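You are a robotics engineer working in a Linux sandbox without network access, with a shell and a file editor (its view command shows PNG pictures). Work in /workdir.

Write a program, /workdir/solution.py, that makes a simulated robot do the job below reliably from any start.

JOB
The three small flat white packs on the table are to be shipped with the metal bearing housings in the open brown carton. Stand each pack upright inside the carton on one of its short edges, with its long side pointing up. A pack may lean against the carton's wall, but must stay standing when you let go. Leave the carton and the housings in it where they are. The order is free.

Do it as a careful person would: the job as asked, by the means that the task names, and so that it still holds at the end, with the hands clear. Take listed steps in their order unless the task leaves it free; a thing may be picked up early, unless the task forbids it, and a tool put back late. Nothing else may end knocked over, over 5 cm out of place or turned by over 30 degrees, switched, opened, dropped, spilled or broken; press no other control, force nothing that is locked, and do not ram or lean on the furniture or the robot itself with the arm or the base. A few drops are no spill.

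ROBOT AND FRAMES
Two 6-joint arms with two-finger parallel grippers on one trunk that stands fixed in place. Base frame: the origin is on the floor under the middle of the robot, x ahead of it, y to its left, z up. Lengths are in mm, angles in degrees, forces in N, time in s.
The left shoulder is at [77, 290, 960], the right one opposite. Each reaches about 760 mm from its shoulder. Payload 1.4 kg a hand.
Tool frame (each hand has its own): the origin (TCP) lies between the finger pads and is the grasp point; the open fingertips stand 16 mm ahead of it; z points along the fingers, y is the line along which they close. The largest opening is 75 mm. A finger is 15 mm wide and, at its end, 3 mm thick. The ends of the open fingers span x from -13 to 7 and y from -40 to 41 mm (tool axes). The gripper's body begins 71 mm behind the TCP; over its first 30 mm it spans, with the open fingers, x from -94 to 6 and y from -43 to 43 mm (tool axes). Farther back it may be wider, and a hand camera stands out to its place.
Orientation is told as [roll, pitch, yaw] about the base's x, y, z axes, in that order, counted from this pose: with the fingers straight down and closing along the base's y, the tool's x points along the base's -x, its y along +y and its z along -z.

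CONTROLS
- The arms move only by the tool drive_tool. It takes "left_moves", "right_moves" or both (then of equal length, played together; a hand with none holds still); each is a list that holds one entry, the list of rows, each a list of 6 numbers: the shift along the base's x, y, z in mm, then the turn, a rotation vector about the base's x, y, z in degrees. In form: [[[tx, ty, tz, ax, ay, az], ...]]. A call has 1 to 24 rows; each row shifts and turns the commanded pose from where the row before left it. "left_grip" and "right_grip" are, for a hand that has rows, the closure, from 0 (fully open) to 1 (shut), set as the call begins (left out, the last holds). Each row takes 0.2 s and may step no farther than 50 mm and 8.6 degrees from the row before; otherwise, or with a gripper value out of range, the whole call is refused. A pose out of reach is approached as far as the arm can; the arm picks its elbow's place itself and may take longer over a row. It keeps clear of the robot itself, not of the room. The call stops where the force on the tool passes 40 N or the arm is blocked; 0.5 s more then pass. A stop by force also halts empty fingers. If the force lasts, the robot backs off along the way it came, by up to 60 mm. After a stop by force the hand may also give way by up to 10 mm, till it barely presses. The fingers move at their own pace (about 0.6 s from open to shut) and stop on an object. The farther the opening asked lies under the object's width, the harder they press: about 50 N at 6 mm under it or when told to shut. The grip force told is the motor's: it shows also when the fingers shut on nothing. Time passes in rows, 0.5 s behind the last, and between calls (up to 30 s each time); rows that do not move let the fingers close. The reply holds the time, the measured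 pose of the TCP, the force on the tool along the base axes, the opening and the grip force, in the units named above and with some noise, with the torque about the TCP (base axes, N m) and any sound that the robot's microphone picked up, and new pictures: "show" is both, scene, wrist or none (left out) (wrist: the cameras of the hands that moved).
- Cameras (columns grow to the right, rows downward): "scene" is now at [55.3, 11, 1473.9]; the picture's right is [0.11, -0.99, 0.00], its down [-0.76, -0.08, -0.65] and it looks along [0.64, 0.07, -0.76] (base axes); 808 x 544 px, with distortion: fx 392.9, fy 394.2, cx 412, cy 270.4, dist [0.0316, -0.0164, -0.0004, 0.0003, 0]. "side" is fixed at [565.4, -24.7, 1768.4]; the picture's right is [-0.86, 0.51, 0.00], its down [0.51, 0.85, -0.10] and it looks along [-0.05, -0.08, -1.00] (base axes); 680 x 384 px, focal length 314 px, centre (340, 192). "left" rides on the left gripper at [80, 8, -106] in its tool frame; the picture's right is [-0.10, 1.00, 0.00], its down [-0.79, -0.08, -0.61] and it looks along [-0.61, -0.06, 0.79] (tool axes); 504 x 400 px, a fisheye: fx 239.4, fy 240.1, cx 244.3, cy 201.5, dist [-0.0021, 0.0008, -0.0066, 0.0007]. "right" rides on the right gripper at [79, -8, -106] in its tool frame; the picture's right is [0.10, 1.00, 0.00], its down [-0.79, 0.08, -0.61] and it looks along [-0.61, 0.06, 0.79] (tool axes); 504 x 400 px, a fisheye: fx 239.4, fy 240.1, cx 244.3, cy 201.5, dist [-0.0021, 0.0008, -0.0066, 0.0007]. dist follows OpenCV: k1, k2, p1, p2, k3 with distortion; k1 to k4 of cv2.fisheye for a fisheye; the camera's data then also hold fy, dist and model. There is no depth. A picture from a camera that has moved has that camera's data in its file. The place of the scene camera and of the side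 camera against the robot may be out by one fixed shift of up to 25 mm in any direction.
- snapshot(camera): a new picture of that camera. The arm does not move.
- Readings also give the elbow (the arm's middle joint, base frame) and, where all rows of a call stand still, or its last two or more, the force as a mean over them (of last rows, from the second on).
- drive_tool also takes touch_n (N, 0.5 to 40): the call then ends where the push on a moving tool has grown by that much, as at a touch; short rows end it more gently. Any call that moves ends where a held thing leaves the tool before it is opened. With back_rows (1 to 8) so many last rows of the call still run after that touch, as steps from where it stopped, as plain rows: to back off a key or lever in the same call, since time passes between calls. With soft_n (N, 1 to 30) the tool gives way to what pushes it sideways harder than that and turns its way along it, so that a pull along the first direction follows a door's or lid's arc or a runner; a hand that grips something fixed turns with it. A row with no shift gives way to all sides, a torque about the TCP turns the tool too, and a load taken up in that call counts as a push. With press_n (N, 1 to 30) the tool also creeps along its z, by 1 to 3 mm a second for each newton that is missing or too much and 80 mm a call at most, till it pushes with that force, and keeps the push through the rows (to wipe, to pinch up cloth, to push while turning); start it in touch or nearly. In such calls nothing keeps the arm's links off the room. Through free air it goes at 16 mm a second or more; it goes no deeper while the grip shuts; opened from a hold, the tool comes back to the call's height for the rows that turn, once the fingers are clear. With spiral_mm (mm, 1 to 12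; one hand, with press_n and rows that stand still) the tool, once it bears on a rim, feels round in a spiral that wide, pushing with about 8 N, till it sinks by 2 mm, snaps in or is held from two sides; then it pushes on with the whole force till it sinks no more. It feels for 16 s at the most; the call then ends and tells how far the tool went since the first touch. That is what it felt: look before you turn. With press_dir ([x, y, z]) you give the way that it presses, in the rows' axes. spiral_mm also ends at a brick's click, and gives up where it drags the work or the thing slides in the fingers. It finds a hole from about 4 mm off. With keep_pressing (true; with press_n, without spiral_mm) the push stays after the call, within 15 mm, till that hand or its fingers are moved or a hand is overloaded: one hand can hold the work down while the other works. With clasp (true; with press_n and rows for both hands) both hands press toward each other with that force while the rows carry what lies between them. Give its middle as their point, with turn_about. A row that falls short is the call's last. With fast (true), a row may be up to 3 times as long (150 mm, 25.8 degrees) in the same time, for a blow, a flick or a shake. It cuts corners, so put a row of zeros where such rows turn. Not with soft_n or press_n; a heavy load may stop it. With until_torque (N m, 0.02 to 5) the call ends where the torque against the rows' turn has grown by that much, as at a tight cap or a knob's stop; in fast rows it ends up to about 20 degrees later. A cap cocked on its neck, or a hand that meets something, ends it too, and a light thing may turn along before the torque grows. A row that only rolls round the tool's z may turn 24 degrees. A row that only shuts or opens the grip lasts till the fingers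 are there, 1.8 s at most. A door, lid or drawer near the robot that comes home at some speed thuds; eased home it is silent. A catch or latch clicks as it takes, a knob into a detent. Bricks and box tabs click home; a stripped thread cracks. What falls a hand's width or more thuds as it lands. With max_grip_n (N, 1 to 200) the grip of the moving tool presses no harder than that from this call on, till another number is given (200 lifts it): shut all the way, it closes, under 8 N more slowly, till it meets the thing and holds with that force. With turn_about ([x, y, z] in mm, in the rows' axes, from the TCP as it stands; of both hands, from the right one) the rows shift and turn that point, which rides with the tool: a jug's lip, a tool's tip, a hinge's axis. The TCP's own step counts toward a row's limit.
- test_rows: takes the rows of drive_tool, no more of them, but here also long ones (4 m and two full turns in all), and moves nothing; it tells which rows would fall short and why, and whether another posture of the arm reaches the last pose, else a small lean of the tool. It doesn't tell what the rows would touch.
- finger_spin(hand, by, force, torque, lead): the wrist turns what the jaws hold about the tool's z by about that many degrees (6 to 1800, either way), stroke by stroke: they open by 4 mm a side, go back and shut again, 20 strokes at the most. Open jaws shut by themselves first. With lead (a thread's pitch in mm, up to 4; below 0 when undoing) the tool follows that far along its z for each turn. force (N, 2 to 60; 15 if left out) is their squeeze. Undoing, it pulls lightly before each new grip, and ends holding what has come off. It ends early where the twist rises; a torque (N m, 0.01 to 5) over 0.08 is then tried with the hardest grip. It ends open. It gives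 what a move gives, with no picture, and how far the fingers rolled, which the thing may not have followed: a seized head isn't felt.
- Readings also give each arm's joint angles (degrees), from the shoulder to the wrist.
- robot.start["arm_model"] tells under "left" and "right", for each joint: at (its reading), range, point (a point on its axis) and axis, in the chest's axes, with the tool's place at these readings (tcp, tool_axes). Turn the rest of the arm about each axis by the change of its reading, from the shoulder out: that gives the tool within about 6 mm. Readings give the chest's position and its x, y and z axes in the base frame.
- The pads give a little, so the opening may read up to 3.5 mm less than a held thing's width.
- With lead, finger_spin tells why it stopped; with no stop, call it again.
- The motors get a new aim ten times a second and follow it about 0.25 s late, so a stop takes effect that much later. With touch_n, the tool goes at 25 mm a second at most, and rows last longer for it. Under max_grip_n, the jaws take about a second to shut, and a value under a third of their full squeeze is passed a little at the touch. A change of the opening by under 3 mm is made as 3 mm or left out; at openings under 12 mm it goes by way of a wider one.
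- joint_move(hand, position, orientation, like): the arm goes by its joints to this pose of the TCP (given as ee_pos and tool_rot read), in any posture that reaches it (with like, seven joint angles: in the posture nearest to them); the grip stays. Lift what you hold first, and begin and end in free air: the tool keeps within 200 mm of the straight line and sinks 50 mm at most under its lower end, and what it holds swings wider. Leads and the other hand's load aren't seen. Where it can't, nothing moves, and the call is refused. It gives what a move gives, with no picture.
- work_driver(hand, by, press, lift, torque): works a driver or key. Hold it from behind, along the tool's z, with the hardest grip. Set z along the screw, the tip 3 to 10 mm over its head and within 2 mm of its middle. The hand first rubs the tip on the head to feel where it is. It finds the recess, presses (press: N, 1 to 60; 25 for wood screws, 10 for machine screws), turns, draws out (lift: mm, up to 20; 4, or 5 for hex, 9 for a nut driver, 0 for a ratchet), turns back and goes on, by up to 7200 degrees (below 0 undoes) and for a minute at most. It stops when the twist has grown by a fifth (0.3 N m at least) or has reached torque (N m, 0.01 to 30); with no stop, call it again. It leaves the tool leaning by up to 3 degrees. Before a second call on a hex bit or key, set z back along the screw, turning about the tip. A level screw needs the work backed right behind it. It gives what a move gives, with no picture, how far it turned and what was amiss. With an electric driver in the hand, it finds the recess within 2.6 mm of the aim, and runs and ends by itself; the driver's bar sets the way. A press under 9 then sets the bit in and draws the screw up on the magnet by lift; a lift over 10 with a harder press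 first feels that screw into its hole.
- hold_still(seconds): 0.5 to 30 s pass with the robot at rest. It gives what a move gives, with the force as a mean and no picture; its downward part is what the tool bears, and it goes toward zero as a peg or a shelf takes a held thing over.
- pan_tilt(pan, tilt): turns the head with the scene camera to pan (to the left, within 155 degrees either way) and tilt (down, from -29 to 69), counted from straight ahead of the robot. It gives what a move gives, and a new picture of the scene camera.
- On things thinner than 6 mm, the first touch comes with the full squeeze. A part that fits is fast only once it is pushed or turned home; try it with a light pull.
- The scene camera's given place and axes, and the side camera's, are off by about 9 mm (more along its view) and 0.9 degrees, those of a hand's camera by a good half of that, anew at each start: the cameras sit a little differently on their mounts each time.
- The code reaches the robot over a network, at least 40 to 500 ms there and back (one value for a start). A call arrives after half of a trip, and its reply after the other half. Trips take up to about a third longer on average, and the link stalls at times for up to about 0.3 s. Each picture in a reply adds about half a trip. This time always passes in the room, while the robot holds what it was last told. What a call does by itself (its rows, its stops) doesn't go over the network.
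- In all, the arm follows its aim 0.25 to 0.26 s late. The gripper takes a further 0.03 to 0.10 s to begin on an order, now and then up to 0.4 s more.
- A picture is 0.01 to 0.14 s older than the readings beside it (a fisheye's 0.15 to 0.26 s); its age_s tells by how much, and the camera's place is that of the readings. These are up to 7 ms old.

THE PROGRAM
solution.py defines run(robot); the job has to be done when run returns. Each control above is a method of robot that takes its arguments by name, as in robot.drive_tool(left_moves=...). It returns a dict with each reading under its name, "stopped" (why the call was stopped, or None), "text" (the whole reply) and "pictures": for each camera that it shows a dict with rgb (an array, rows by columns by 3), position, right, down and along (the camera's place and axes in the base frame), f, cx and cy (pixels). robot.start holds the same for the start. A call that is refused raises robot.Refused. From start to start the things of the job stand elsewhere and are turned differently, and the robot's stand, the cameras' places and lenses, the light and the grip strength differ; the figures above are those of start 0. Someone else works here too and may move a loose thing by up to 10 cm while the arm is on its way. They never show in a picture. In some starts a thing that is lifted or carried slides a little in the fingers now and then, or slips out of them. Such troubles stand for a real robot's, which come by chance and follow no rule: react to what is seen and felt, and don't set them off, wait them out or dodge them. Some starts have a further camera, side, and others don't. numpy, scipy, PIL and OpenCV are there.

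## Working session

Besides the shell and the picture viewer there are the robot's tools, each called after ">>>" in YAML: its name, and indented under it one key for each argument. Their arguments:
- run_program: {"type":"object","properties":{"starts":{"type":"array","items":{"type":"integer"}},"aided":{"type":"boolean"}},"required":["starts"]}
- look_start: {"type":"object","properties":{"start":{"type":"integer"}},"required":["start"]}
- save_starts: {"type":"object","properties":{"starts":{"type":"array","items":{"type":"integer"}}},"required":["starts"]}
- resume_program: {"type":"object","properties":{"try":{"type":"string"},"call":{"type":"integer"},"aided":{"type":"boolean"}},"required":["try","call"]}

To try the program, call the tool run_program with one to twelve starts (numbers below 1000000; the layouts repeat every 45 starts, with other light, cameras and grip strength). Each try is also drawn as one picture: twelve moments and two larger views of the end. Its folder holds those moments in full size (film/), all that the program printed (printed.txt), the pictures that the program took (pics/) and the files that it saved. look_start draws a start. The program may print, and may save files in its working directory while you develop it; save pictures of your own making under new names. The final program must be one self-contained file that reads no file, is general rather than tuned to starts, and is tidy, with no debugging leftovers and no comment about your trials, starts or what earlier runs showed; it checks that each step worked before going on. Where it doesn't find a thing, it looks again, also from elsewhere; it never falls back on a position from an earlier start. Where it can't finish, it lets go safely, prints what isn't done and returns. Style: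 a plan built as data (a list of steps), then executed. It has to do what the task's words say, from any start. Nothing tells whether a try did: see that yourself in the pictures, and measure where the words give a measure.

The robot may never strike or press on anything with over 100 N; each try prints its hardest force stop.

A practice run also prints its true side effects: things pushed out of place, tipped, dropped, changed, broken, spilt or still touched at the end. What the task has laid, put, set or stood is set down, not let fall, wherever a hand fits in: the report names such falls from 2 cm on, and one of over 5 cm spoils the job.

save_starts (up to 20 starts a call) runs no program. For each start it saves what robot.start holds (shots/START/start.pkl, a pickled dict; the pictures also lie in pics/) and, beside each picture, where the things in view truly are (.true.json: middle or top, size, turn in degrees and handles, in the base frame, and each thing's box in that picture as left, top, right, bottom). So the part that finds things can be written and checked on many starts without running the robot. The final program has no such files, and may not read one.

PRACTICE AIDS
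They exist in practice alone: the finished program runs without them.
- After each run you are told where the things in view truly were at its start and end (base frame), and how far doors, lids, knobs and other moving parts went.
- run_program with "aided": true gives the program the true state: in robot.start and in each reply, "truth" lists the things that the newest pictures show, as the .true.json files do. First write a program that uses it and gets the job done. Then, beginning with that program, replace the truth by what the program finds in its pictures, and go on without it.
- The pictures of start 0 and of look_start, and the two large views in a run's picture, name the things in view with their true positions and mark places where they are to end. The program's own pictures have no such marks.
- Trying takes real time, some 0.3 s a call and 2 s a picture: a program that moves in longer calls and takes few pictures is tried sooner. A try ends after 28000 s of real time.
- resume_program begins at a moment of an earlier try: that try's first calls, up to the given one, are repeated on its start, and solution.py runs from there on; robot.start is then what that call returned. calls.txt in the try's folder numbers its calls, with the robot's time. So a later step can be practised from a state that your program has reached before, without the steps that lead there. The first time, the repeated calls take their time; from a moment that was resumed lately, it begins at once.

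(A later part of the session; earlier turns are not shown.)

```bash
cd /workdir && cat lib/i_job.py lib/j_run.py
```

```text
# ----------------------------------------------------------------------------- the steps of the job

PACKS = 3
LIGHT_GRIP, FIRM_GRIP = 5.0, 9.0         # N; in the light one a pack can turn between the pads
HOME = {hand: shift([260, 450 * side, 1000]) @ DOWN for hand, side in SIDE.items()}


class Job:
    """What is known of the table, and the steps that work on it. A step raises Trouble unless it has worked."""

    def __init__(self, robot):
        self.belief = Belief()
        self.head = Head(robot, self.belief)
        self.arms = {hand: Arm(robot, hand, self.belief) for hand in SIDE}
        self.lying = {}                  # poses of the packs on the table, by number
        self.standing = []               # poses of the packs in the carton, in its frame
        self.housings = []
        self.mistakes = []               # what looked like a pack from afar, and not from near
        self.rolls = []
        self.table = None

    @property
    def carton(self):
        return carton_pose(self.belief)

    def beside_carton(self, *but):
        packs = [pack_block(pack) for number, pack in self.lying.items() if number not in but]
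        return packs + [Block(on_table(*middle, 0, 24), 24 * Z, radius) for middle, radius in self.rolls]

    def blocks(self, *but):
        return self.beside_carton(*but) + ([] if self.table is None else [carton_block(self.carton)])

    def loaded(self):
        """The arm that holds a pack, if any."""
        return next((arm for arm in self.arms.values() if arm.held is not None), None)

    def hide_carton(self, view):
        view.hide(carry(carton_middle(self.carton), filled(box_corners(CARTON / 2))), 2)

    # ---- moving about

    def travel(self, arm, goal):
        for _ in range(2):
            arm.way_out = []
            arm.swing(*plan_travel(arm, goal, self.blocks() + [TABLE_BLOCK], self.table))
            if distance(arm.tool(), goal) < 20:
                arm.settle(goal, within=6)
                return
            arm.anchor()
        arm.fail("did not get where it should", goal)

    def back_out(self, arm):
        way, arm.way_out = arm.way_out, []
        if way:
            arm.glide(*way)

    def park(self, arm):
        self.back_out(arm)
        if arm.held is None and distance(arm.tool(), HOME[arm.hand]) > 60:
            self.travel(arm, HOME[arm.hand])

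    def make_way(self, arm):
        self.park(self.arms[OTHER[arm.hand]])

    # ---- looking

    def survey(self):
        """Finds the carton, the packs and what else is on the table, with the head turned several ways if need be."""
        for arm in self.arms.values():
            self.park(arm)
        if self.loaded():
            self.belief.loosen("carton", [30, 30, 8])
            self.measure_carton(self.loaded(), 110)
            return
        wanted = PACKS - len(self.standing)
        cards, view = [], None
        for gaze in ((), (0, 55), (-25, 52), (25, 52), (0, 42)):
            picture = self.head.look(*gaze)
            if not self.place_carton(picture):
                continue
            view = picture
            self.hide_carton(view)
            for card in find_cards(view):
                if within_reach(place(card)) and all(distance(card, other) > 35 for other in cards):
                    cards.append(card)
            if sum(not self.doubts(card) for card in cards) >= wanted:
                break
        if view is None:
            raise Trouble("the carton is not to be seen")
        self.lying = dict(enumerate(sorted(cards, key=self.doubts)[:wanted]))
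        self.rolls = find_rolls(view)
        things = np.vstack([carry(self.carton, box_corners(CARTON / 2))] + [place(p) for p in self.lying.values()])
        self.table = self.table or Table(view, things)

    def doubts(self, card):
        """How many reasons there are to think that a white patch is no pack."""
        return sum(distance(card, other) < 35 for other in self.mistakes) + (distance(card, self.carton) > 450)

    def place_carton(self, view):
        if "carton" in self.belief.slots and see_carton(self.head, view):
            return True
        carton = find_carton(view)
        if carton is None:
            return False
        known = heading(self.carton) if "carton" in self.belief.slots else 0.0
        self.belief.start("carton", [*place(carton)[:2], known + (heading(carton) - known + 90) % 180 - 90], [30, 30, 5])
        see_carton(self.head, view, 14)
        return True

    def measure_carton(self, arm, radius):
        """Measures the carton from two places, and returns the poses from which it has looked."""
        outline = carry(carton_middle(self.carton), filled(box_corners(CARTON / 2)[1::2], 3))
        seen, tried = 0, []
        while seen < 2 and len(tried) < 5:
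            tried.append(plan_view(arm, self.carton, outline, [carton_block(shift(25 * Z) @ self.carton)], tried))
            self.travel(arm, tried[-1])
            seen += see_carton(arm, arm.look(), 25 if seen else radius) > 0
        if not seen:
            raise Trouble(f"the {arm.hand} hand's camera does not find the carton")
        return tried

    def orient(self, arm):
        """Learns from the carton how far the arm is from its readings, and where the housings lie."""
        if arm.oriented:
            return
        self.make_way(arm)
        arm.open_to(75)
        arm.look()
        tried = self.measure_carton(arm, 70)
        arm.oriented = True
        floor = carry(self.carton, vector(*np.mgrid[-95:96:19, -55:56:22].reshape(2, -1), PLATE))
        for middle in find_housings(self.look_into_carton(arm, floor, tried), self.carton):
            if all(np.linalg.norm(middle - other) > 20 for other in self.housings):
                self.housings.append(middle)

    def look_into_carton(self, arm, points, away_from=(), facing=Z):
        self.travel(arm, plan_view(arm, self.carton, points, self.blocks(), away_from, facing))
        view = arm.look()
        see_carton(arm, view) or see_carton(arm, view, 20)
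        return view

    def sight_pack(self, arm, number, radius):
        """Measures a lying pack from the hand's camera; it has to be within `radius` of where it is expected."""
        view = arm.look()
        self.hide_carton(view)
        if not see_pack(arm, view, radius):
            self.mistakes.append(self.lying[number])
            arm.fail("does not see the pack where it was")
        self.lying[number] = pack_pose(self.belief)
        return self.lying[number]

    def approach(self, arm, number, hover):
        """Goes to a pose over a pack, and measures the pack and, if need be, the fingertips."""
        self.travel(arm, hover)
        self.belief.start("pack", [*place(self.lying[number])[:2], heading(self.lying[number])], [12, 12, 6])
        pack = self.sight_pack(arm, number, 110)
        arm.knows_tips = arm.knows_tips or see_fingertips(arm)
        return pack

    def sight_held(self, arm):
        """Measures the pack in the fingers and the carton, and tells whether the carton was where it should be."""
        view = arm.look()
        for swings in ((0, -10, 10), (-20, 20, -32, 32)):
            held, share = max((see_held(arm, view, swung(arm.held, swing)) for swing in swings), key=lambda f: f[1])
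            if share > 0.6:
                arm.held = held if swing_of(held) < 28 else arm.held
                break
        return see_carton(arm, view) or see_carton(arm, view, 20)

    # ---- handling

    def drag(self, taker, number):
        """Draws a pack over the table to where an arm can grip it."""
        plan = plan_drag(taker, self.pressers(taker), self.lying[number], self.blocks(number), self.table)
        if not plan:
            raise Trouble("there is no way to draw the pack nearer")
        arm = plan.arm
        self.make_way(arm)
        arm.open_to(75)
        goal = place(self.lying[number]) + plan.move
        expected = self.lying[number]
        pack = self.approach(arm, number, drag_way(arm, expected, plan.move, plan.press)[0])
        if distance(pack, expected) > 30:
            raise Trouble("the pack has been moved")
        arm.open_to(0)
        way = drag_way(arm, pack, goal - place(pack), plan.press)
        arm.way_out = [way[0]]
        for up in (22, 3):
            arm.glide(shift(up * Z) @ way[1])
            arm.settle(shift(up * Z) @ way[1], 2)
        arm.drive([shift(-10 * Z) @ arm.aim], pace=0.1)
        start, pressing = arm.tool(), arm.aim
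        arm.way_out = [way[-1]]
        arm.drive([shift(place(way[4]) - place(way[1])) @ pressing], pace=0.14)
        self.lying[number] = shift((place(arm.tool()) - place(start)) * [1, 1, 0]) @ pack
        self.back_out(arm)
        arm.open_to(75)
        self.belief.start("pack", [*place(self.lying[number])[:2], heading(pack)], [12, 12, 6])
        self.sight_pack(arm, number, 45)

    def pressers(self, taker):
        return taker, self.arms[OTHER[taker.hand]]

    def grip(self, arm, number):
        """Takes a pack across its width, near one end, and lifts it."""
        self.make_way(arm)
        arm.open_to(75)
        for attempt in range(4):
            plan = plan_grip(arm, self.lying[number], self.blocks(number))
            if not plan:
                raise Trouble("there is no way to grip the pack")
            hover = grip_way(self.lying[number], plan)[0]
            if attempt and row_share(step_between(arm.tool(), hover)) < 1.0:
                break
            self.approach(arm, number, hover)
        arm.way_out = [hover]
        for stage in (1, 2):
            pose = grip_way(self.lying[number], plan)[stage]
            arm.glide(pose)
            arm.settle(pose, 3)
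            self.sight_pack(arm, number, 20)
        pack = self.lying[number]
        pose = grip_way(pack, plan)[-1]
        arm.glide(shift(1.5 * Z) @ pose, pace=0.25)
        if arm.settle(pose) > 5:
            arm.fail("does not get down to the pack", pose)
        arm.squeeze = LIGHT_GRIP
        arm.drive([], rest=8, grip=1)
        if abs(arm.opening - PACK[1]) > 4:
            arm.open_to(75)
            arm.fail("missed the pack")
        held = inv(arm.tool()) @ pack @ turn(Z, plan.end)
        arm.held, arm.squeeze = put(held_at(swing_of(held)), np.eye(4), shift(place(held) * [1, 0, 1])), FIRM_GRIP
        del self.lying[number]
        arm.way_out = [shift(30 * Z) @ pose]
        self.back_out(arm)

    def hand_over(self, arm, taker, number):
        """Lays the held pack down where an arm can grip it well."""
        tilt = min(90 - swing_of(arm.held), 48)
        plan = plan_handover(arm, tilt, taker, self.blocks(), self.table)
        if not plan:
            raise Trouble("there is no place to lay the pack down")
        way = grip_way(plan.pack, types.SimpleNamespace(end=0, lean=0, tilt=tilt))
        pose = plan.pack @ inv(swung(arm.held, swing_of(arm.held) + tilt - 90))
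        self.travel(arm, shift(35 * Z) @ pose)
        arm.way_out = way[2::-1]
        arm.glide(shift(3 * Z) @ pose, pace=0.25)
        arm.settle(pose, 2)
        arm.open_to(75)
        self.lying[number] = plan.pack
        self.back_out(arm)

    def pivot(self, arm, swing):
        """Turns the held pack between the pads, against the carton's outside, till it hangs as the slot needs."""
        for _ in range(3):
            if swing_of(arm.held) < swing + 3:
                return
            plan = plan_pivot(arm, self.carton, arm.held, swing - 2, self.beside_carton(), self.table)
            if not plan:
                raise Trouble("there is no place to turn the pack upright")
            self.travel(arm, pivot_way(self.carton, arm.held, swing - 2, plan)[0])
            if not self.sight_held(arm):
                arm.fail("does not see the carton where it was")
            way = pivot_way(self.carton, arm.held, swing - 2, plan)
            arm.way_out, arm.squeeze = way[-2:], LIGHT_GRIP
            for poses in (way[1:3], way[3:5], way[5:7]):
                arm.glide(*poses, pace=0.4)
                arm.settle(poses[-1], 3)
            arm.held, arm.squeeze = swung(arm.held, swing_of(arm.held) - swing + 2), FIRM_GRIP
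            self.back_out(arm)
            self.sight_held(arm)
        arm.fail("cannot turn the pack between its pads")

    def lower(self, arm, slot):
        """Lets the pack down along the wall into the gap beside the housings, and lets go once it is down."""
        self.travel(arm, slot_way(arm, self.carton, slot, arm.held)[0])
        if not self.sight_held(arm):
            arm.fail("does not see the carton where it was")
        if swing_of(arm.held) > slot_swing(slot) + 8:
            raise Trouble("the pack has turned in the fingers")
        way = slot_way(arm, self.carton, slot, arm.held)
        arm.way_out = way[2::-1]
        arm.glide(*way[1:4], pace=0.4)
        arm.settle(way[3], 2)
        see_carton(arm, arm.look())
        arm.held = swung(arm.held, min(swing_of(arm.held) - slot_swing(slot), 0))
        way = slot_way(arm, self.carton, slot, arm.held)
        arm.way_out = way[3::-1]
        for pose, leeway in zip(way[4:8], (5, 5, 5, 9)):
            arm.glide(pose, pace=0.2)
            arm.settle(pose, 1.5, 2)
            if place(arm.tool())[2] - place(pose)[2] > leeway:
                arm.fail("cannot get the pack down to the carton's floor")
        arm.open_to(LET_GO)
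        arm.way_out = [way[8], way[1], way[0]]
        self.standing.append(standing_pose(np.eye(4), slot))
        self.back_out(arm)

    def check(self, arm):
        arm.open_to(75)
        arm.look()
        pose = self.carton @ self.standing[-1]
        self.look_into_carton(arm, carry(pose, card_edges(8)[0]), facing=pose[:3, 2])


# ----------------------------------------------------------------------------- the plan

Step = collections.namedtuple("Step", "what action arguments")
HANDOVER, NO_WAY = 22.0, 100.0           # costs
IN_HAND = PACKS                          # the number of a pack that is held while the plan is made
ROUNDS = 12


def grip_step(job, arm, number):
    return Step(f"grip the pack with the {arm.hand} hand", job.grip, (arm, number))


def handover_steps(job, giver, taker, number):
    return [Step(f"lay the pack down for the {taker.hand} hand", job.hand_over, (giver, taker, number)),
            grip_step(job, taker, number)]


def routes(job, number, gone):
    """For each hand, what it costs to get a pack well into it once the packs `gone` are away, and the steps."""
    found = {hand: (NO_WAY, []) for hand in SIDE}
    if number == IN_HAND:
        arm = job.loaded()
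        found[arm.hand] = (0.0, [])
        if swing_of(arm.held) < 15:
            return found
        if not plan_pivot(arm, job.carton, arm.held, -20, job.beside_carton(), job.table):
            found[arm.hand] = (HANDOVER, handover_steps(job, arm, arm, number))
        found[OTHER[arm.hand]] = (HANDOVER, handover_steps(job, arm, job.arms[OTHER[arm.hand]], number))
        return found
    pack, blocks = job.lying[number], job.blocks(number, *gone)
    for hand, arm in job.arms.items():
        grip = plan_grip(arm, pack, blocks)
        found[hand] = (grip.cost if grip else NO_WAY, [grip_step(job, arm, number)])
        drag = found[hand][0] > 9 and plan_drag(arm, job.pressers(arm), pack, blocks, job.table)
        if drag and drag.cost < found[hand][0]:
            found[hand] = (drag.cost, [Step("draw the pack nearer", job.drag, (arm, number))] + found[hand][1])
    for hand, other in OTHER.items():
        cost, steps = found[other]
        if cost + HANDOVER < found[hand][0]:
            found[hand] = (cost + HANDOVER, steps + handover_steps(job, job.arms[other], job.arms[hand], number))
    return found


def open_slots(job):
    """The places at which either hand can still stand a pack; tight ones cost more."""
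    carton = job.carton
    left, right = (vars(find_slots(arm, carton)) for arm in job.arms.values())
    slots = Choices(**{name: np.concatenate([left[name], right[name]]) for name in left})
    slots.cost = slots.cost + (20 - slot_gap(slots, job.housings)) ** 2 + 2 * (slots.wall % 2 == 0)
    return slots[slots_fit(job.arms, carton, slots, [carton @ pack for pack in job.standing]).all(0)]


def plan_packs(job):
    """The steps that stand the packs which are left, in the order and at the places that are easiest."""
    route = functools.cache(lambda number, gone: routes(job, number, gone))
    first = (IN_HAND,) if job.loaded() else ()
    orders = {order: [route(number, frozenset(order[:n])) for n, number in enumerate(order)]
              for order in (first + rest for rest in itertools.permutations(job.lying))}
    slots = open_slots(job)
    order, slots = assign(slots, slots_fit(job.arms, job.carton, slots, standing_pose(job.carton, slots)),
                          {order: [[way[hand][0] for hand in SIDE] for way in ways] for order, ways in orders.items()})
    if not order:
        raise Trouble("there is no place left in the carton that a hand can reach")
    plan = []
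    for way, slot in zip(orders[order], slots):
        arm = job.arms[slot.hand]
        plan += way[slot.hand][1] + [Step("turn the pack upright", job.pivot, (arm, slot_swing(slot))),
                                     Step("stand the pack in the carton", job.lower, (arm, slot)),
                                     Step("check that the pack stands", job.check, (arm,))]
    return plan


def execute(plan):
    for step in plan:
        print(step.what)
        step.action(*step.arguments)


def run(robot):
    job = Job(robot)
    survey = Step("survey the table", job.survey, ())
    execute([survey] + [Step(f"orient the {hand} arm", job.orient, (arm,)) for hand, arm in job.arms.items()])
    for _ in range(ROUNDS):
        try:
            execute([survey])
            if not job.lying and not job.loaded():
                break
            execute(plan_packs(job))
        except Trouble as trouble:
            print("trouble:", trouble)
    for arm in job.arms.values():
        job.park(arm)
```

```bash
cd /workdir && cat exp/k2.py; cat t23.py; cat t20.py; cat t15.py; cat sl.py; cat dev.py
```

```text
import pickle,sys,traceback,builtins
np.set_printoptions(precision=1,suppress=True,linewidth=200)
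LOG=[]; OUT=[]; JOB=[]
def print(*a,**k): OUT.append(' '.join(str(x) for x in a))
class Spy:
    def __init__(s,robot): s.r=robot; s.start=robot.start; s.shot=None; s.t=0; s.n=0; s.truth={}
    def __getattr__(s,n):
        f=getattr(s.r,n)
        if n=='Refused': return f
        def g(**k):
            r=f(**k); s.n+=1; s.t=r.get('time_s',s.t)
            if r.get('pictures'):
                s.shot=r
                for t in r.get('truth') or []:
                    if t['name']=='open carton': s.truth['c']=t
            if n in ('drive_tool','joint_move'):
                odd=[l for l in r['text'].split('\n') if not l.startswith(('left_','right_','time_s','chest','head pan')) and 'allow a turn' not in l and l.strip()]
                if odd: print('    TEXT',s.n,' | '.join(odd)[:200])
            return r
        return g
def true_carton(robot):
    c=robot.truth['c']; Ct=on_table(*c['centre'][:2],c['yaw'])
    return Ct@turn(Z,180) if abs((heading(JOB[0].carton)-c['yaw']+180)%360-180)>90 else Ct
def truth_text(robot,pose):
    ps=[t for t in (robot.shot.get('truth') or []) if t['name']=='blister pack']
    e=place(inv(JOB[0].carton)@pose); s=f" est(c) {e}"
    if not ps or 'c' not in robot.truth: return s
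    p=min(ps,key=lambda t:np.linalg.norm(np.array(t['centre'])-place(pose))); t=place(inv(true_carton(robot))@shift(p['centre']))
    return s+f" true-est {t-e} tilt {p['tilt']}"
def wrap(name,after):
    f=globals()[name]
    def g(*a,**k):
        r=f(*a,**k); after(r,*a); return r
    globals()[name]=g
def entry(eye,tag):
    j=JOB[0]; B=j.belief
    e=dict(tag=tag,pic=eye.robot.shot['pictures'][getattr(eye,'hand','scene')],truth=eye.robot.shot.get('truth'),cam=eye.camera(),carton=j.carton if 'carton' in B.slots else None,standing=list(j.standing),step=STEP[0])
    if hasattr(eye,'hand'): e.update(tool=eye.tool(),opening=eye.opening,mount=eye.mount(),held=eye.held,hand=eye.hand)
    if LOG and LOG[-1]['pic'] is e['pic']: e['tag']=LOG[-1]['tag']+' '+tag if tag not in LOG[-1]['tag'] else LOG[-1]['tag']; LOG[-1]={**LOG[-1],**e}
    else: LOG.append(e)
    return LOG[-1]
def a_carton(r,eye,view,*a):
    entry(eye,'c'); s=f"  [{len(LOG)-1}] carton {r:.2f} {a or ''} {eye.belief.of('carton')}"
    if getattr(eye,'held',None) is not None: s+=f" swing {swing_of(eye.held):.1f} pinch {place(inv(eye.held)@PAD)}"+truth_text(eye.robot,eye.tool()@eye.held)
    elif STEP[0]=='check': s+=truth_text(eye.robot,JOB[0].carton@JOB[0].standing[-1])
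    print(s)
def a_pack(r,arm,view,*a):
    e=entry(arm,'p'); e['pack']=pack_pose(arm.belief); print(f"  [{len(LOG)-1}] pack {r:.2f} {arm.belief.of('pack')}"+truth_text(arm.robot,e['pack']))
HELD=[]
def a_held(r,arm,view,*a):
    entry(arm,'h'); HELD.append(f"{r[1]:.2f}:{swing_of(r[0]):.0f}")
wrap('see_carton',a_carton); wrap('see_pack',a_pack); wrap('see_held',a_held)
_sh=Job.sight_held
def sight_held(s,arm):
    b=swing_of(arm.held); HELD.clear(); r=_sh(s,arm); OUT[-1]+=f" (was {b:.0f}; {' '.join(HELD)})"; return r
Job.sight_held=sight_held
wrap('see_fingertips',lambda r,arm:print('  tips',r,arm.belief.of(arm.errors[3])))
wrap('find_housings',lambda r,*a:print('  housings',[tuple(int(v) for v in x) for x in r]))
def short(r): return r and ' '.join(f"{k}={round(float(v),1) if isinstance(v,(int,float,np.number)) else place(v) if np.ndim(v)==2 else getattr(v,'hand',v)}" for k,v in vars(r).items())
for nm in ('plan_pivot','plan_handover','plan_drag','plan_grip'): wrap(nm,lambda r,*a,nm=nm:STEP[0]!='plan' and print('  ',nm,short(r)))
_settle=Arm.settle
def settle(s,pose,*a,**k):
    n=s.robot.n; r=_settle(s,pose,*a,**k); fn=sys._getframe(1).f_code.co_name
    if fn=='lower' or r>4: print(f"    {fn} #{s.robot.n} n{s.robot.n-n} off {step_between(pose,s.tool())[:3]} F {s.force} w {s.opening}")
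    return r
Arm.settle=settle
STEP=['']
def execute(plan):
    for step in plan:
        STEP[0]=step.action.__name__
        print(f"#{JOB[0].head.robot.n} t{JOB[0].head.robot.t}",step.what,*[short(a) if hasattr(a,'cost') else getattr(a,'hand',a) for a in step.arguments])
        step.action(*step.arguments)
    STEP[0]='plan'
_init=Job.__init__
def init(s,robot): JOB.append(s); _init(s,robot)
Job.__init__=init
_run=run
def run(robot):
    spy=Spy(robot)
    try: _run(spy)
    except Exception: print(traceback.format_exc()); print('trouble: CRASH')
    finally:
        if 'truth' in robot.start:
            spy.pan_tilt(pan=0,tilt=52); seen={}
            for l in LOG[-8:]+[dict(truth=spy.shot.get('truth'))]:
                for t in l['truth'] or []:
                    if t['name']=='blister pack' and l.get('held') is None: seen[tuple(t['centre'])]=t
            print('done',[f"{place(inv(true_carton(spy))@shift(c)).round()} {t['tilt']}" for c,t in seen.items() if abs(place(inv(true_carton(spy))@shift(c))[1])<72 and abs(place(inv(true_carton(spy))@shift(c))[0])<112])
        pickle.dump(LOG,open('log.pkl','wb')); open('log.txt','w').write('\n'.join(OUT)+'\n')
        builtins.print('\n'.join(l[:130] for l in OUT if l.lower().startswith(('trouble','not done','done'))))
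from t20 import *
import time
BUSH=np.array([13.5,0,-2])
def bush_score(view,poses):
    soft=cv2.GaussianBlur(view.rgb,(0,0),0.7); yel=np.log(soft[...,:2].mean(2)+8)-np.log(soft[...,2]+8)
    x,y=np.mgrid[-31:32:2,-12:13:4].reshape(2,-1)
    want=np.clip(1.15-np.hypot((abs(x)-13.5)/10,y/7.8),0,0.3); want=unit(want-want.mean())
    got=sample(yel,view.pixels(carry(poses,vector(x,y,-2))))
    return unit(got-got.mean(-1,keepdims=True))@want
def edge_score(view,poses):
    lw=np.log(view.white+10); p,_,o=card_edges(5.0)
    a,b=[view.pixels(carry(poses,p+k*o)) for k in (-1.5,1.5)]
    d=(sample(lw,a)-sample(lw,b))*sample(view.clear,b,cv2.INTER_NEAREST)
    d=np.where(o[:,0]<0,abs(d),d)
    return np.clip(d/0.25,-1,1).mean(-1)
def search(mount,view,held,w):
    o=choices(swing=np.arange(-34,35,2),along=np.arange(-6,11,1.5),across=np.arange(-7.5,5,1.5))
    H=swung(held,o.swing)@shift(vector(o.along,0,o.across)); P=inv(mount)@H
    b,e=bush_score(view,P),edge_score(view,P)
    return [H[(b+k*e-(o.swing/200)**2-(o.along/60)**2-(o.across/60)**2).argmax()] for k in w],b,e
def refine(mount,view,held):
    def seen(x): return inv(mount) @ shift(x[:3]) @ turn(x[3:] * [1, 0, 1]) @ swung(held, x[4])
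    guess = seen(np.zeros(6))
    slope = with_slope(lambda x: step_between(guess, seen(x)), np.zeros(6))[1]
    doubt = slope @ np.diag(np.square([2.5, 1.5, 2.5, 1.5, 2.5, 1.5])) @ slope.T
    fit = fit_edges(view, view.card_layers, card_edges(), guess, doubt, (4, 3, 3))
    return mount @ fit.pose, fit.share
if __name__=='__main__':
  for r,i,l in cases(sys.argv[1]):
    if swing_of(l['held'])>25: continue
    ts=true_swing(l); v=View(l['pic']); v.pose=l['cam']; hide_gripper(v,l['tool'],l['opening']); s=f'{r[9:]}:{i} {ts:.0f}'
    t=time.time(); Hs,b,e=search(l['mount'],v,held_at(-13),(0,0.3,0.7))
    for H in Hs: s+=f' | {swing_of(H)-ts:5.1f} {place(inv(H)@PAD)[::2]}'
    H,sh=refine(l['mount'],v,Hs[1])
    print(s,f'|| {swing_of(H)-ts:5.1f} {place(inv(H)@PAD)[::2]} {sh:.2f} b {b.max():.2f} e {e.max():.2f}')
  print(time.time()-t)
from dev import *
def true_swing(l):
    P=l['tool']@l['held']; t=min([t for t in l['truth'] if t['name']=='blister pack'],key=lambda t:np.linalg.norm(t['centre']-place(P)))
    ds=np.arange(-40,40,.25); tl=np.degrees(np.arccos(np.clip((l['tool']@swung(l['held'],ds))[:,2,2],-1,1)))
    return swing_of(swung(l['held'],ds[abs(tl-t['tilt']).argmin()]))
def cases(pat):
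    for r in sorted(glob.glob(pat)):
        for i,l in enumerate(pickle.load(open(r+'/log.pkl','rb'))):
            if 'h' in l['tag'].split() and l.get('held') is not None and l['truth']: yield r[5:],i,l
if __name__=='__main__':
    ims=[];names=[]
    for r,i,l in cases(sys.argv[1]):
        if swing_of(l['held'])>25: continue
        v=View(l['pic']); v.pose=l['cam']; im=canvas(v,0.6,3)
        ts=true_swing(l); h=swung(l['held'],swing_of(l['held'])-ts)
        dots(im,v.project(carry(l['tool']@h,box_corners(PACK/2))),(0,0,255),k=3,r=2)
        ims.append(im[270:800,560:960]); names.append(f"{r[9:]}:{i} {swing_of(l['held']):.0f}/{ts:.0f}")
    print(len(ims)); k=list(range(0,len(ims),2))[:18]
    mont([ims[i] for i in k],'v/a.png',6,0.55,[names[i] for i in k]); print(names)
from dev import *
from layouts import LAY
import time
def job(k):
    l=LAY[k]; st=pickle.load(open(f'shots/{k}/start.pkl','rb')); j=Job(types.SimpleNamespace(start=st))
    j.belief.start('carton',l['carton'],[1,1,1]); j.lying={i:on_table(*p,8) for i,p in enumerate(l['packs'])}; j.rolls=[(t_,50) for t_ in l['tape']]
    v=View(st['pictures']['scene']); j.hide_carton(v)
    j.table=Table(v,np.vstack([carry(j.carton,box_corners(CARTON/2))]+[place(p) for p in j.lying.values()])); return j
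def go(j,arm,a,b,held):
    arm.held=held; arm.opening=75 if held is None else 50; arm.read=a
    try: w=plan_travel(arm,b,j.blocks()+[TABLE_BLOCK],j.table); return '.'*(len(w)-1)
    except Trouble: return '!!!'
    finally: arm.held=None
if __name__=='__main__':
  for k in map(int,sys.argv[1:]):
    j=job(k); t=time.time(); P=plan_packs(j); s=f'{k} {time.time()-t:.0f}s '; t=time.time()
    for st in P:
      try:
        n=st.action.__name__; a=st.arguments
        if n=='drag':
            d=plan_drag(a[0],j.pressers(a[0]),j.lying[a[1]],j.blocks(a[1]),j.table); s+=f' D{d.arm.hand[0]}{np.linalg.norm(d.move):.0f}'; j.lying[a[1]]=shift(d.move)@j.lying[a[1]]
        if n=='grip':
            g=plan_grip(a[0],j.lying[a[1]],j.blocks(a[1])); w=grip_way(j.lying[a[1]],g); s+=' '+go(j,a[0],HOME[a[0].hand],w[0],None)+f'G{a[0].hand[0]}{g.tilt}'; b=90-g.tilt; del j.lying[a[1]]; at=shift(30*Z)@w[-1]
        if n=='hand_over':
            h=plan_handover(a[0],min(90-b,48),a[1],j.blocks(),j.table); s+=f' H{place(h.pack)[:2]}'; j.lying[a[2]]=h.pack
        if n=='pivot':
            pv=plan_pivot(a[0],j.carton,held_at(b),a[1]-2,j.beside_carton(),j.table); w=pivot_way(j.carton,held_at(b),a[1]-2,pv); s+=' '+go(j,a[0],at,w[0],held_at(b))+f'P{round(pv.cost)}'; at=w[-1]; b=a[1]-2
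        if n=='lower': s+=' '+go(j,a[0],at,slot_way(a[0],j.carton,a[1],held_at(b))[0],held_at(b))+f'L{a[1].cost:.0f} |'
      except AttributeError as e: s+=f' NO-{n}'; break
    print(s,f'{time.time()-t:.0f}s',flush=True)
from dev import *
L=pickle.load(open(sys.argv[1]+'/log.pkl','rb')); idx=[int(i) for i in sys.argv[4:]] or range(len(L)); ims=[]
for i in idx:
    l=L[i]; v=View(l['pic']); v.pose=l['cam']; im=canvas(v)
    if l.get('carton') is not None: dots(im,v.project(carry(carton_middle(l['carton']),carton_outline(v,l['carton'],10)[0])),r=2)
    if l.get('held') is not None: dots(im,v.project(carry(l['tool']@l['held'],card_edges(6)[0])),(0,0,255),r=2)
    elif l.get('pack') is not None: dots(im,v.project(carry(l['pack'],card_edges(6)[0])),(255,0,255),r=2)
    ims.append(im[:600,100:900] if v.fisheye else im)
mont(ims,'v/a.png',int(sys.argv[2]),float(sys.argv[3]),[f"{i} {L[i]['tag']}" for i in idx])
import glob,pickle,sys
for f in sorted(glob.glob('/workdir/lib/[a-j]_*.py')): exec(open(f).read())
from mont import mont
np.set_printoptions(precision=1,suppress=True,linewidth=200)
def read_pose(r,h):
    P=shift(r[h+'_ee_pos']); P[:3,:3]=Rotation.from_euler('xyz',r[h+'_tool_rot'],degrees=True).as_matrix(); return P@DOWN
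def canvas(view,g=0.7,k=2):
    im=(255*(view.rgb[...,::-1]/255.)**g).astype(np.uint8)
    im[view.clear==0]//=2
    return cv2.resize(im,None,fx=k,fy=k,interpolation=cv2.INTER_CUBIC)
def dots(im,uv,col=(0,255,0),k=2,r=1):
    for u in uv.reshape(-1,2):
        if abs(u).max()<5000: cv2.circle(im,tuple(int(round(((x+.5)*k-.5)*8)) for x in u),r*8,col,-1,cv2.LINE_AA,3)
```

```bash
cd /workdir && ls runs | tail -8; ls runs/019_start24; cat runs/019_start24/log.txt | cut -c1-220 | head -120
```

```text
015_start10
016_start17
017_start17
018_start17
019_start17
019_start2
019_start24
019_start9
calls.txt
film
film.png
log.pkl
log.txt
pics
printed.txt
solution.py
#0 t0 survey the table
    travel #1 n0 off [-3.4 -0.8 -3. ] F [ 1.  -0.2 -0.7] w 74.9
  [0] carton 0.96 (14,) [508.4 -47.2 -27. ]
#3 t3.9 orient the left arm left
  [1] carton 0.76 (70,) [508.5 -47.2 -26.9]
  [2] carton 0.87 (25,) [521.9 -51.3 -27. ]
  [3] carton 0.98  [518.5 -54.8 -26.9]
  housings [(-70, -28), (-66, 27), (-3, 27), (5, -31), (65, -31), (65, 29)]
#10 t13.3 orient the right arm right
  [4] carton 0.95 (70,) [512.8 -56.9 -27.4]
  [5] carton 0.98 (25,) [509.7 -59.6 -27.7]
  [6] carton 0.88  [509.7 -58.1 -27.7]
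  housings [(-72, -25), (-66, 28), (-6, 30), (3, -28), (65, -28), (65, 32)]
#18 t26.7 survey the table
  [7] carton 0.96  [509.9 -58.  -27.7]
#20 t31.1 grip the pack with the left hand left 1
   plan_grip cost=0.0 end=0.0 tilt=44.0 lean=0.0
  [8] pack 1.00 [486.1 251.8  12.1] est(c) [-164.3  263.2    8. ] true-est [-3.1 -2.1  0. ] tilt 0
  tips True [ 5.  -3.7 -5.  -0.2 -0.3 -0.1]
   plan_grip cost=0.0 end=0.0 tilt=44.0 lean=0.0
  [9] pack 1.00 [485.7 253.5  12.2] est(c) [-165.3  263.6    8. ] true-est [-2.  -2.5  0. ] tilt 0
  [10] pack 1.00 [486.  253.3  12.2] est(c) [-164.6  263.3    8. ] true-est [-2.7 -2.2  0. ] tilt 0
#35 t51.5 turn the pack upright left -11
   plan_pivot cost=0.6 wall=0.0 along=0.0 tip=0.0 tilt=0.0 extra=0.0
  [11] carton 0.00  [509.1 -56.3 -27.8] swing 45.8 pinch [-26.3   0.    2.3] est(c) [-172.     0.7  109.9] true-est [ 0.3 -4.4 -5.9] tilt 47
  [11] carton 0.00 (20,) [509.1 -56.3 -27.8] swing 45.8 pinch [-26.3   0.    2.3] est(c) [-172.     0.7  109.9] true-est [ 0.3 -4.4 -5.9] tilt 47 (was 46; 0.56:48 0.69:62 0.77:31)
trouble: the left hand does not see the carton where it was
#37 t56.8 survey the table
    travel #38 n0 off [-2.7  1.5 -3.1] F [-4.9  1.4 -1.9] w 49.8
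  [12] carton 0.79 (110,) [514.7 -55.8 -28.4] swing 45.8 pinch [-26.3   0.    2.3] est(c) [ -4.5  93.5 189.5] true-est [ 4.6 -0.1 -1.5] tilt 12
    travel #40 n0 off [-1.9 -1.2 -5.4] F [ 3.8 -3.   0.3] w 49.8
  [13] carton 0.93 (25,) [512.1 -53.5 -28.1] swing 45.8 pinch [-26.3   0.    2.3] est(c) [-57.4 -50.1 230.7] true-est [ 2.3 -1.3 -4.7] tilt 13
#41 t62.5 turn the pack upright left -11
   plan_pivot cost=3.1 wall=3.0 along=-72.0 tip=12.0 tilt=0.0 extra=0.0
  [14] carton 0.95  [512.2 -52.5 -28.1] swing 45.8 pinch [-26.3   0.    2.3] est(c) [-71.5 128.4 111.9] true-est [ 1.6  1.1 -4.9] tilt 49 (was 46; 1.00:38 0.45:53 0.98:34)
  [15] carton 0.85  [511.8 -52.2 -28.2] swing -5.4 pinch [-26.2  -0.4   5.5] est(c) [-81.6  98.4 164.8] true-est [-0.6 -0.5 -0.8] tilt 82 (was -13; 0.87:-5 0.87:-5 0.78:-20)
   plan_pivot cost=1.5 wall=0.0 along=24.0 tip=-24.0 tilt=24.0 extra=0.0
    travel #53 n0 off [-2.7  2.1 -2.3] F [-3.2  1.4 -0.5] w 49.8
  [16] carton 0.72  [511.7 -52.8 -28.1] swing -5.4 pinch [-26.2  -0.4   5.5] est(c) [-161.2   30.7  119.2] true-est [ 1.8  1.7 -1.2] tilt 73 (was -5; 0.54:-12 0.30:-3 0.50:-16 0.53:20 0.43:-24 0.53:21 0.42:-30)
  [17] carton 0.96  [512.  -52.9 -28.2] swing -9.4 pinch [-22.6   0.3   9.4] est(c) [-145.5   44.5  161.1] true-est [ 4.2  1.2 -3.1] tilt 88 (was -13; 0.87:-10 0.91:-9 0.53:-26)
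#63 t95.5 stand the pack in the carton left cost=3.5 wall=3.0 along=30.0 tip=18.0 lean=0.0 sway=11.0 drop=0.0 arch=0.0 slope=1.0 inward=28.0 hand=left
    travel #65 n0 off [-3.5  2.3  2.5] F [-3.   1.3 -1.3] w 49.8
  [18] carton 0.81  [513.5 -54.7 -28.1] swing -8.6 pinch [-22.    0.   10.6] est(c) [-31.   30.4 171.1] true-est [ 2.6 -6.4 -8.1] tilt 100 (was -9; 0.89:-9 0.89:-8 0.89:-9)
    lower #67 n0 off [ 1.1 -1.1  0.6] F [-0.2 -0.6  2.3] w 49.8
  [19] carton 0.93  [513.5 -54.7 -28. ] swing -8.6 pinch [-22.    0.   10.6] est(c) [ 2.5 52.5 94.8] true-est [ 2.5 -5.6 -6.8] tilt 100
    lower #71 n2 off [-1.5  0.7 -1.8] F [-1.8  1.1 -1.5] w 49.8
    lower #72 n0 off [-0.9  0.2  0.9] F [-4.7  3.3  1. ] w 49.8
    lower #74 n1 off [ 0.4  0.3 -0.1] F [-3.5  3.5  0.3] w 49.8
    lower #77 n2 off [ 3.4 -1.2  8.6] F [ 0.9 -0.8  5.7] w 49.8
#79 t119.2 check that the pack stands left
  [20] carton 1.00  [514.1 -54.8 -28.1] est(c) [30. 57. 38.] true-est [-16.4   4.1   0. ] tilt 90
#83 t125.2 grip the pack with the right hand right 2
   plan_grip cost=0.0 end=0.0 tilt=44.0 lean=0.0
  [21] pack 1.00 [ 485.  -230.4   85.6] est(c) [  57.2 -168.1    8. ] true-est [4.7 4.7 0. ] tilt 0
  tips False [-4.1  1.5  1.  -0.  -0.4 -0.1]
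   plan_grip cost=0.0 end=0.0 tilt=44.0 lean=0.0
  [22] pack 0.97 [ 484.6 -231.    85.3] est(c) [  57.8 -167.5    8. ] true-est [4.1 4.1 0. ] tilt 0
  [23] pack 0.96 [ 483.9 -231.1   85.2] est(c) [  57.8 -167.     8. ] true-est [4.1 3.6 0. ] tilt 0
#99 t148.4 turn the pack upright right -11
   plan_pivot cost=1.0 wall=1.0 along=24.0 tip=0.0 tilt=-8.0 extra=0.0
  [24] carton 0.73  [510.3 -58.9 -28.6] swing 45.8 pinch [-25.1   0.    2.8] est(c) [ -22.1 -121.6  112.1] true-est [-0.1  2.9  1.9] tilt 52 (was 46; 0.95:46 0.98:46 0.97:46)
  [25] carton 0.98  [510.  -59.2 -28.7] swing -25.4 pinch [-23.8   0.4   1.1] est(c) [ -27.9 -107.   166.1] true-est [1.4 6.2 0.9] tilt 87 (was -13; 0.69:-11 0.69:-10 0.79:-25)
#111 t163.5 stand the pack in the carton right cost=0.5 wall=1.0 along=48.0 tip=0.0 lean=0.0 sway=11.0 drop=0.0 arch=10.0 slope=0.0 inward=28.0 hand=right
    travel #112 n0 off [-0.4 -0.  -4.7] F [3.2 3.4 2.2] w 49.8
  [26] carton 0.99  [509.3 -60.  -28.8] swing -10.9 pinch [-22.    1.    3.1] est(c) [-50.5 -18.5 155.5] true-est [ 0.3  0.6 -0.5] tilt 93 (was -25; 0.68:-26 0.78:-11 0.62:-35)
    lower #114 n0 off [ 0.4  0.2 -1.9] F [-0.6 -0.1  0.8] w 49.8
  [27] carton 0.98  [509.2 -60.1 -28.8] swing -10.9 pinch [-22.    1.    3.1] est(c) [-48.  -52.3  87.1] true-est [ 0.5  1.3 -3.1] tilt 95
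    lower #118 n2 off [ 0.6 -0.2  2.4] F [-1.9 -1.1 -0.9] w 49.8
    lower #119 n0 off [0.7 0.8 0.5] F [-3.4 -2.7  0.5] w 49.8
    lower #120 n0 off [ 0.8  0.3 -1.1] F [-2.8 -3.2 -0.6] w 49.8
    lower #123 n2 off [ 0.8 -0.2  4.7] F [3.4 2.1 6.3] w 49.8
#125 t181.7 check that the pack stands right
  [28] carton 0.88  [507.8 -61.5 -29. ] est(c) [-48. -57.  38.] true-est [ 1.8 -1.1  0. ] tilt 90
#129 t188.0 grip the pack with the left hand left 0
   plan_grip cost=1.0 end=180.0 tilt=36.0 lean=0.0
  [29] pack 1.00 [663.6 179.9 137.1] est(c) [ 19.4 286.5   8. ] true-est [1.4 4.  0. ] tilt 0
   plan_grip cost=0.2 end=180.0 tilt=40.0 lean=0.0
  [30] pack 1.00 [663.9 182.  137.4] est(c) [ 19.  288.5   8. ] true-est [1.8 2.  0. ] tilt 0
  [31] pack 1.00 [663.1 180.4 137.3] est(c) [ 19.2 286.6   8. ] true-est [1.6 3.9 0. ] tilt 0
#144 t208.9 turn the pack upright left -11
   plan_pivot cost=3.8 wall=3.0 along=-72.0 tip=12.0 tilt=0.0 extra=0.0
  [32] carton 0.93  [507.5 -61.1 -29. ] swing 50.1 pinch [-27.2   0.    5.2] est(c) [-74.2 132.6 105.6] true-est [ 0.4 -1.7 -2.6] tilt 42 (was 50; 0.98:51 0.93:51 0.93:37)
  [33] carton 0.86  [507.6 -61.  -29. ] swing -9.4 pinch [-28.1  -0.1  10.5] est(c) [-81.3 101.4 162.2] true-est [-0.9 -3.5 -3.2] tilt 87 (was -13; 0.88:-10 0.90:-9 0.83:-10)
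#155 t224.1 stand the pack in the carton left cost=0.9 wall=3.0 along=-36.0 tip=6.0 lean=0.0 sway=11.0 drop=0.0 arch=10.0 slope=0.0 inward=28.0 hand=left
  [34] carton 0.73  [508.  -61.9 -29. ] swing -8.9 pinch [-27.1  -0.   11.8] est(c) [-50.2  27.2 164.7] true-est [ 1.7 -5.2 -6.7] tilt 100 (was -9; 0.92:-9 0.90:-9 0.90:-9)
    lower #161 n3 off [ 0.2 -5.6 12.7] F [-6.   2.2  4.7] w 50.2
  [35] carton 0.87  [508.  -61.8 -29. ] swing -8.9 pinch [-27.1  -0.   11.8] est(c) [-39.   47.4 103.2] true-est [ 3.7 -4.5 -4.2] tilt 102
    lower #165 n2 off [  4.6 -14.6  24.6] F [-2.2 -3.2  8.9] w 50.8
trouble: the left hand cannot get the pack down to the carton's floor
#165 t235.8 survey the table
    travel #167 n0 off [-0.6 -0.8 -4.1] F [ 1.1 -1.3 -1.1] w 50.8
  [36] carton 0.94 (110,) [507.2 -61.  -28.5] swing -8.9 pinch [-27.1  -0.   11.8] est(c) [-31.5  53.8 262.1] true-est [ 4.3 -2.6  3.9] tilt 70
    travel #169 n0 off [-1.1  0.5 -4.7] F [ 1.7 -1.   0.6] w 50.2
  [37] carton 0.88 (25,) [507.1 -62.8 -28.8] swing -8.9 pinch [-27.1  -0.   11.8] est(c) [-48.5  -8.  266.4] true-est [ 3.6 -7.2 -2.4] tilt 100
#170 t244.2 turn the pack upright left -19
   plan_pivot cost=1.5 wall=0.0 along=24.0 tip=-24.0 tilt=32.0 extra=0.0
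    travel #172 n0 off [-3.6  0.8 -3.4] F [-2.9  2.4 -0.8] w 49.8
  [38] carton 0.92  [507.7 -64.2 -28.9] swing -6.9 pinch [-25.8   0.9  10.9] est(c) [-166.5   27.7  119.4] true-est [ 6.2 -0.1 -5.4] tilt 72 (was -9; 0.57:-14 0.64:-7 0.57:-19)
    pivot #182 n3 off [-3.9  2.3 -0.8] F [-5.8  2.  -0.1] w 49.8
  [39] carton 0.89  [507.6 -63.4 -28.8] swing -21.7 pinch [-28.2   0.1  11.6] est(c) [-143.2   45.7  154.2] true-est [ 5.4 -0.5 -2.2] tilt 92 (was -21; 0.87:-22 0.63:-14 0.54:-34)
#184 t264.2 stand the pack in the carton left cost=2.5 wall=3.0 along=-36.0 tip=6.0 lean=8.0 sway=11.0 drop=0.0 arch=10.0 slope=0.0 inward=28.0 hand=left
  [40] carton 0.86  [508.  -63.6 -28.8] swing -20.2 pinch [-34.8   0.1  13. ] est(c) [-46.8  27.4 157.9] true-est [ 1.9 -6.  -5.9] tilt 103 (was -22; 0.93:-20 0.93:-20 0.94:-20)
    lower #188 n0 off [ 0.3 -0.7  1.1] F [-0.9 -0.2  1.6] w 49.5
  [41] carton 0.88  [508.1 -63.5 -28.7] swing -20.2 pinch [-34.8   0.1  13. ] est(c) [-41.5  49.9  90.7] true-est [ 1.7 -4.7 -5.7] tilt 104
    lower #190 n0 off [-0.3 -0.2 -1.3] F [-0.5 -0.3  0.8] w 49.5
    lower #191 n0 off [-0.9 -0.  -0.2] F [-4.5  2.7 -0.3] w 49.5
    lower #193 n1 off [-0.4 -0.1 -0.1] F [-5.5  4.5 -0.8] w 49.5
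    lower #196 n2 off [ 4.  -2.8  5.1] F [-2.8  1.9  4.7] w 49.8
#198 t285.6 check that the pack stands left
  [42] carton 0.93  [508.4 -63.5 -28.8] est(c) [-36.  57.  38.] true-est [-10.4  -5.1   1. ] tilt 105
#203 t292.3 survey the table
  [43] carton 0.97  [507.7 -63.5 -28.8]
done ['[-46. -58.  38.] 90', '[-46.  52.  39.] 105', '[37. 61. 38.] 90']
```

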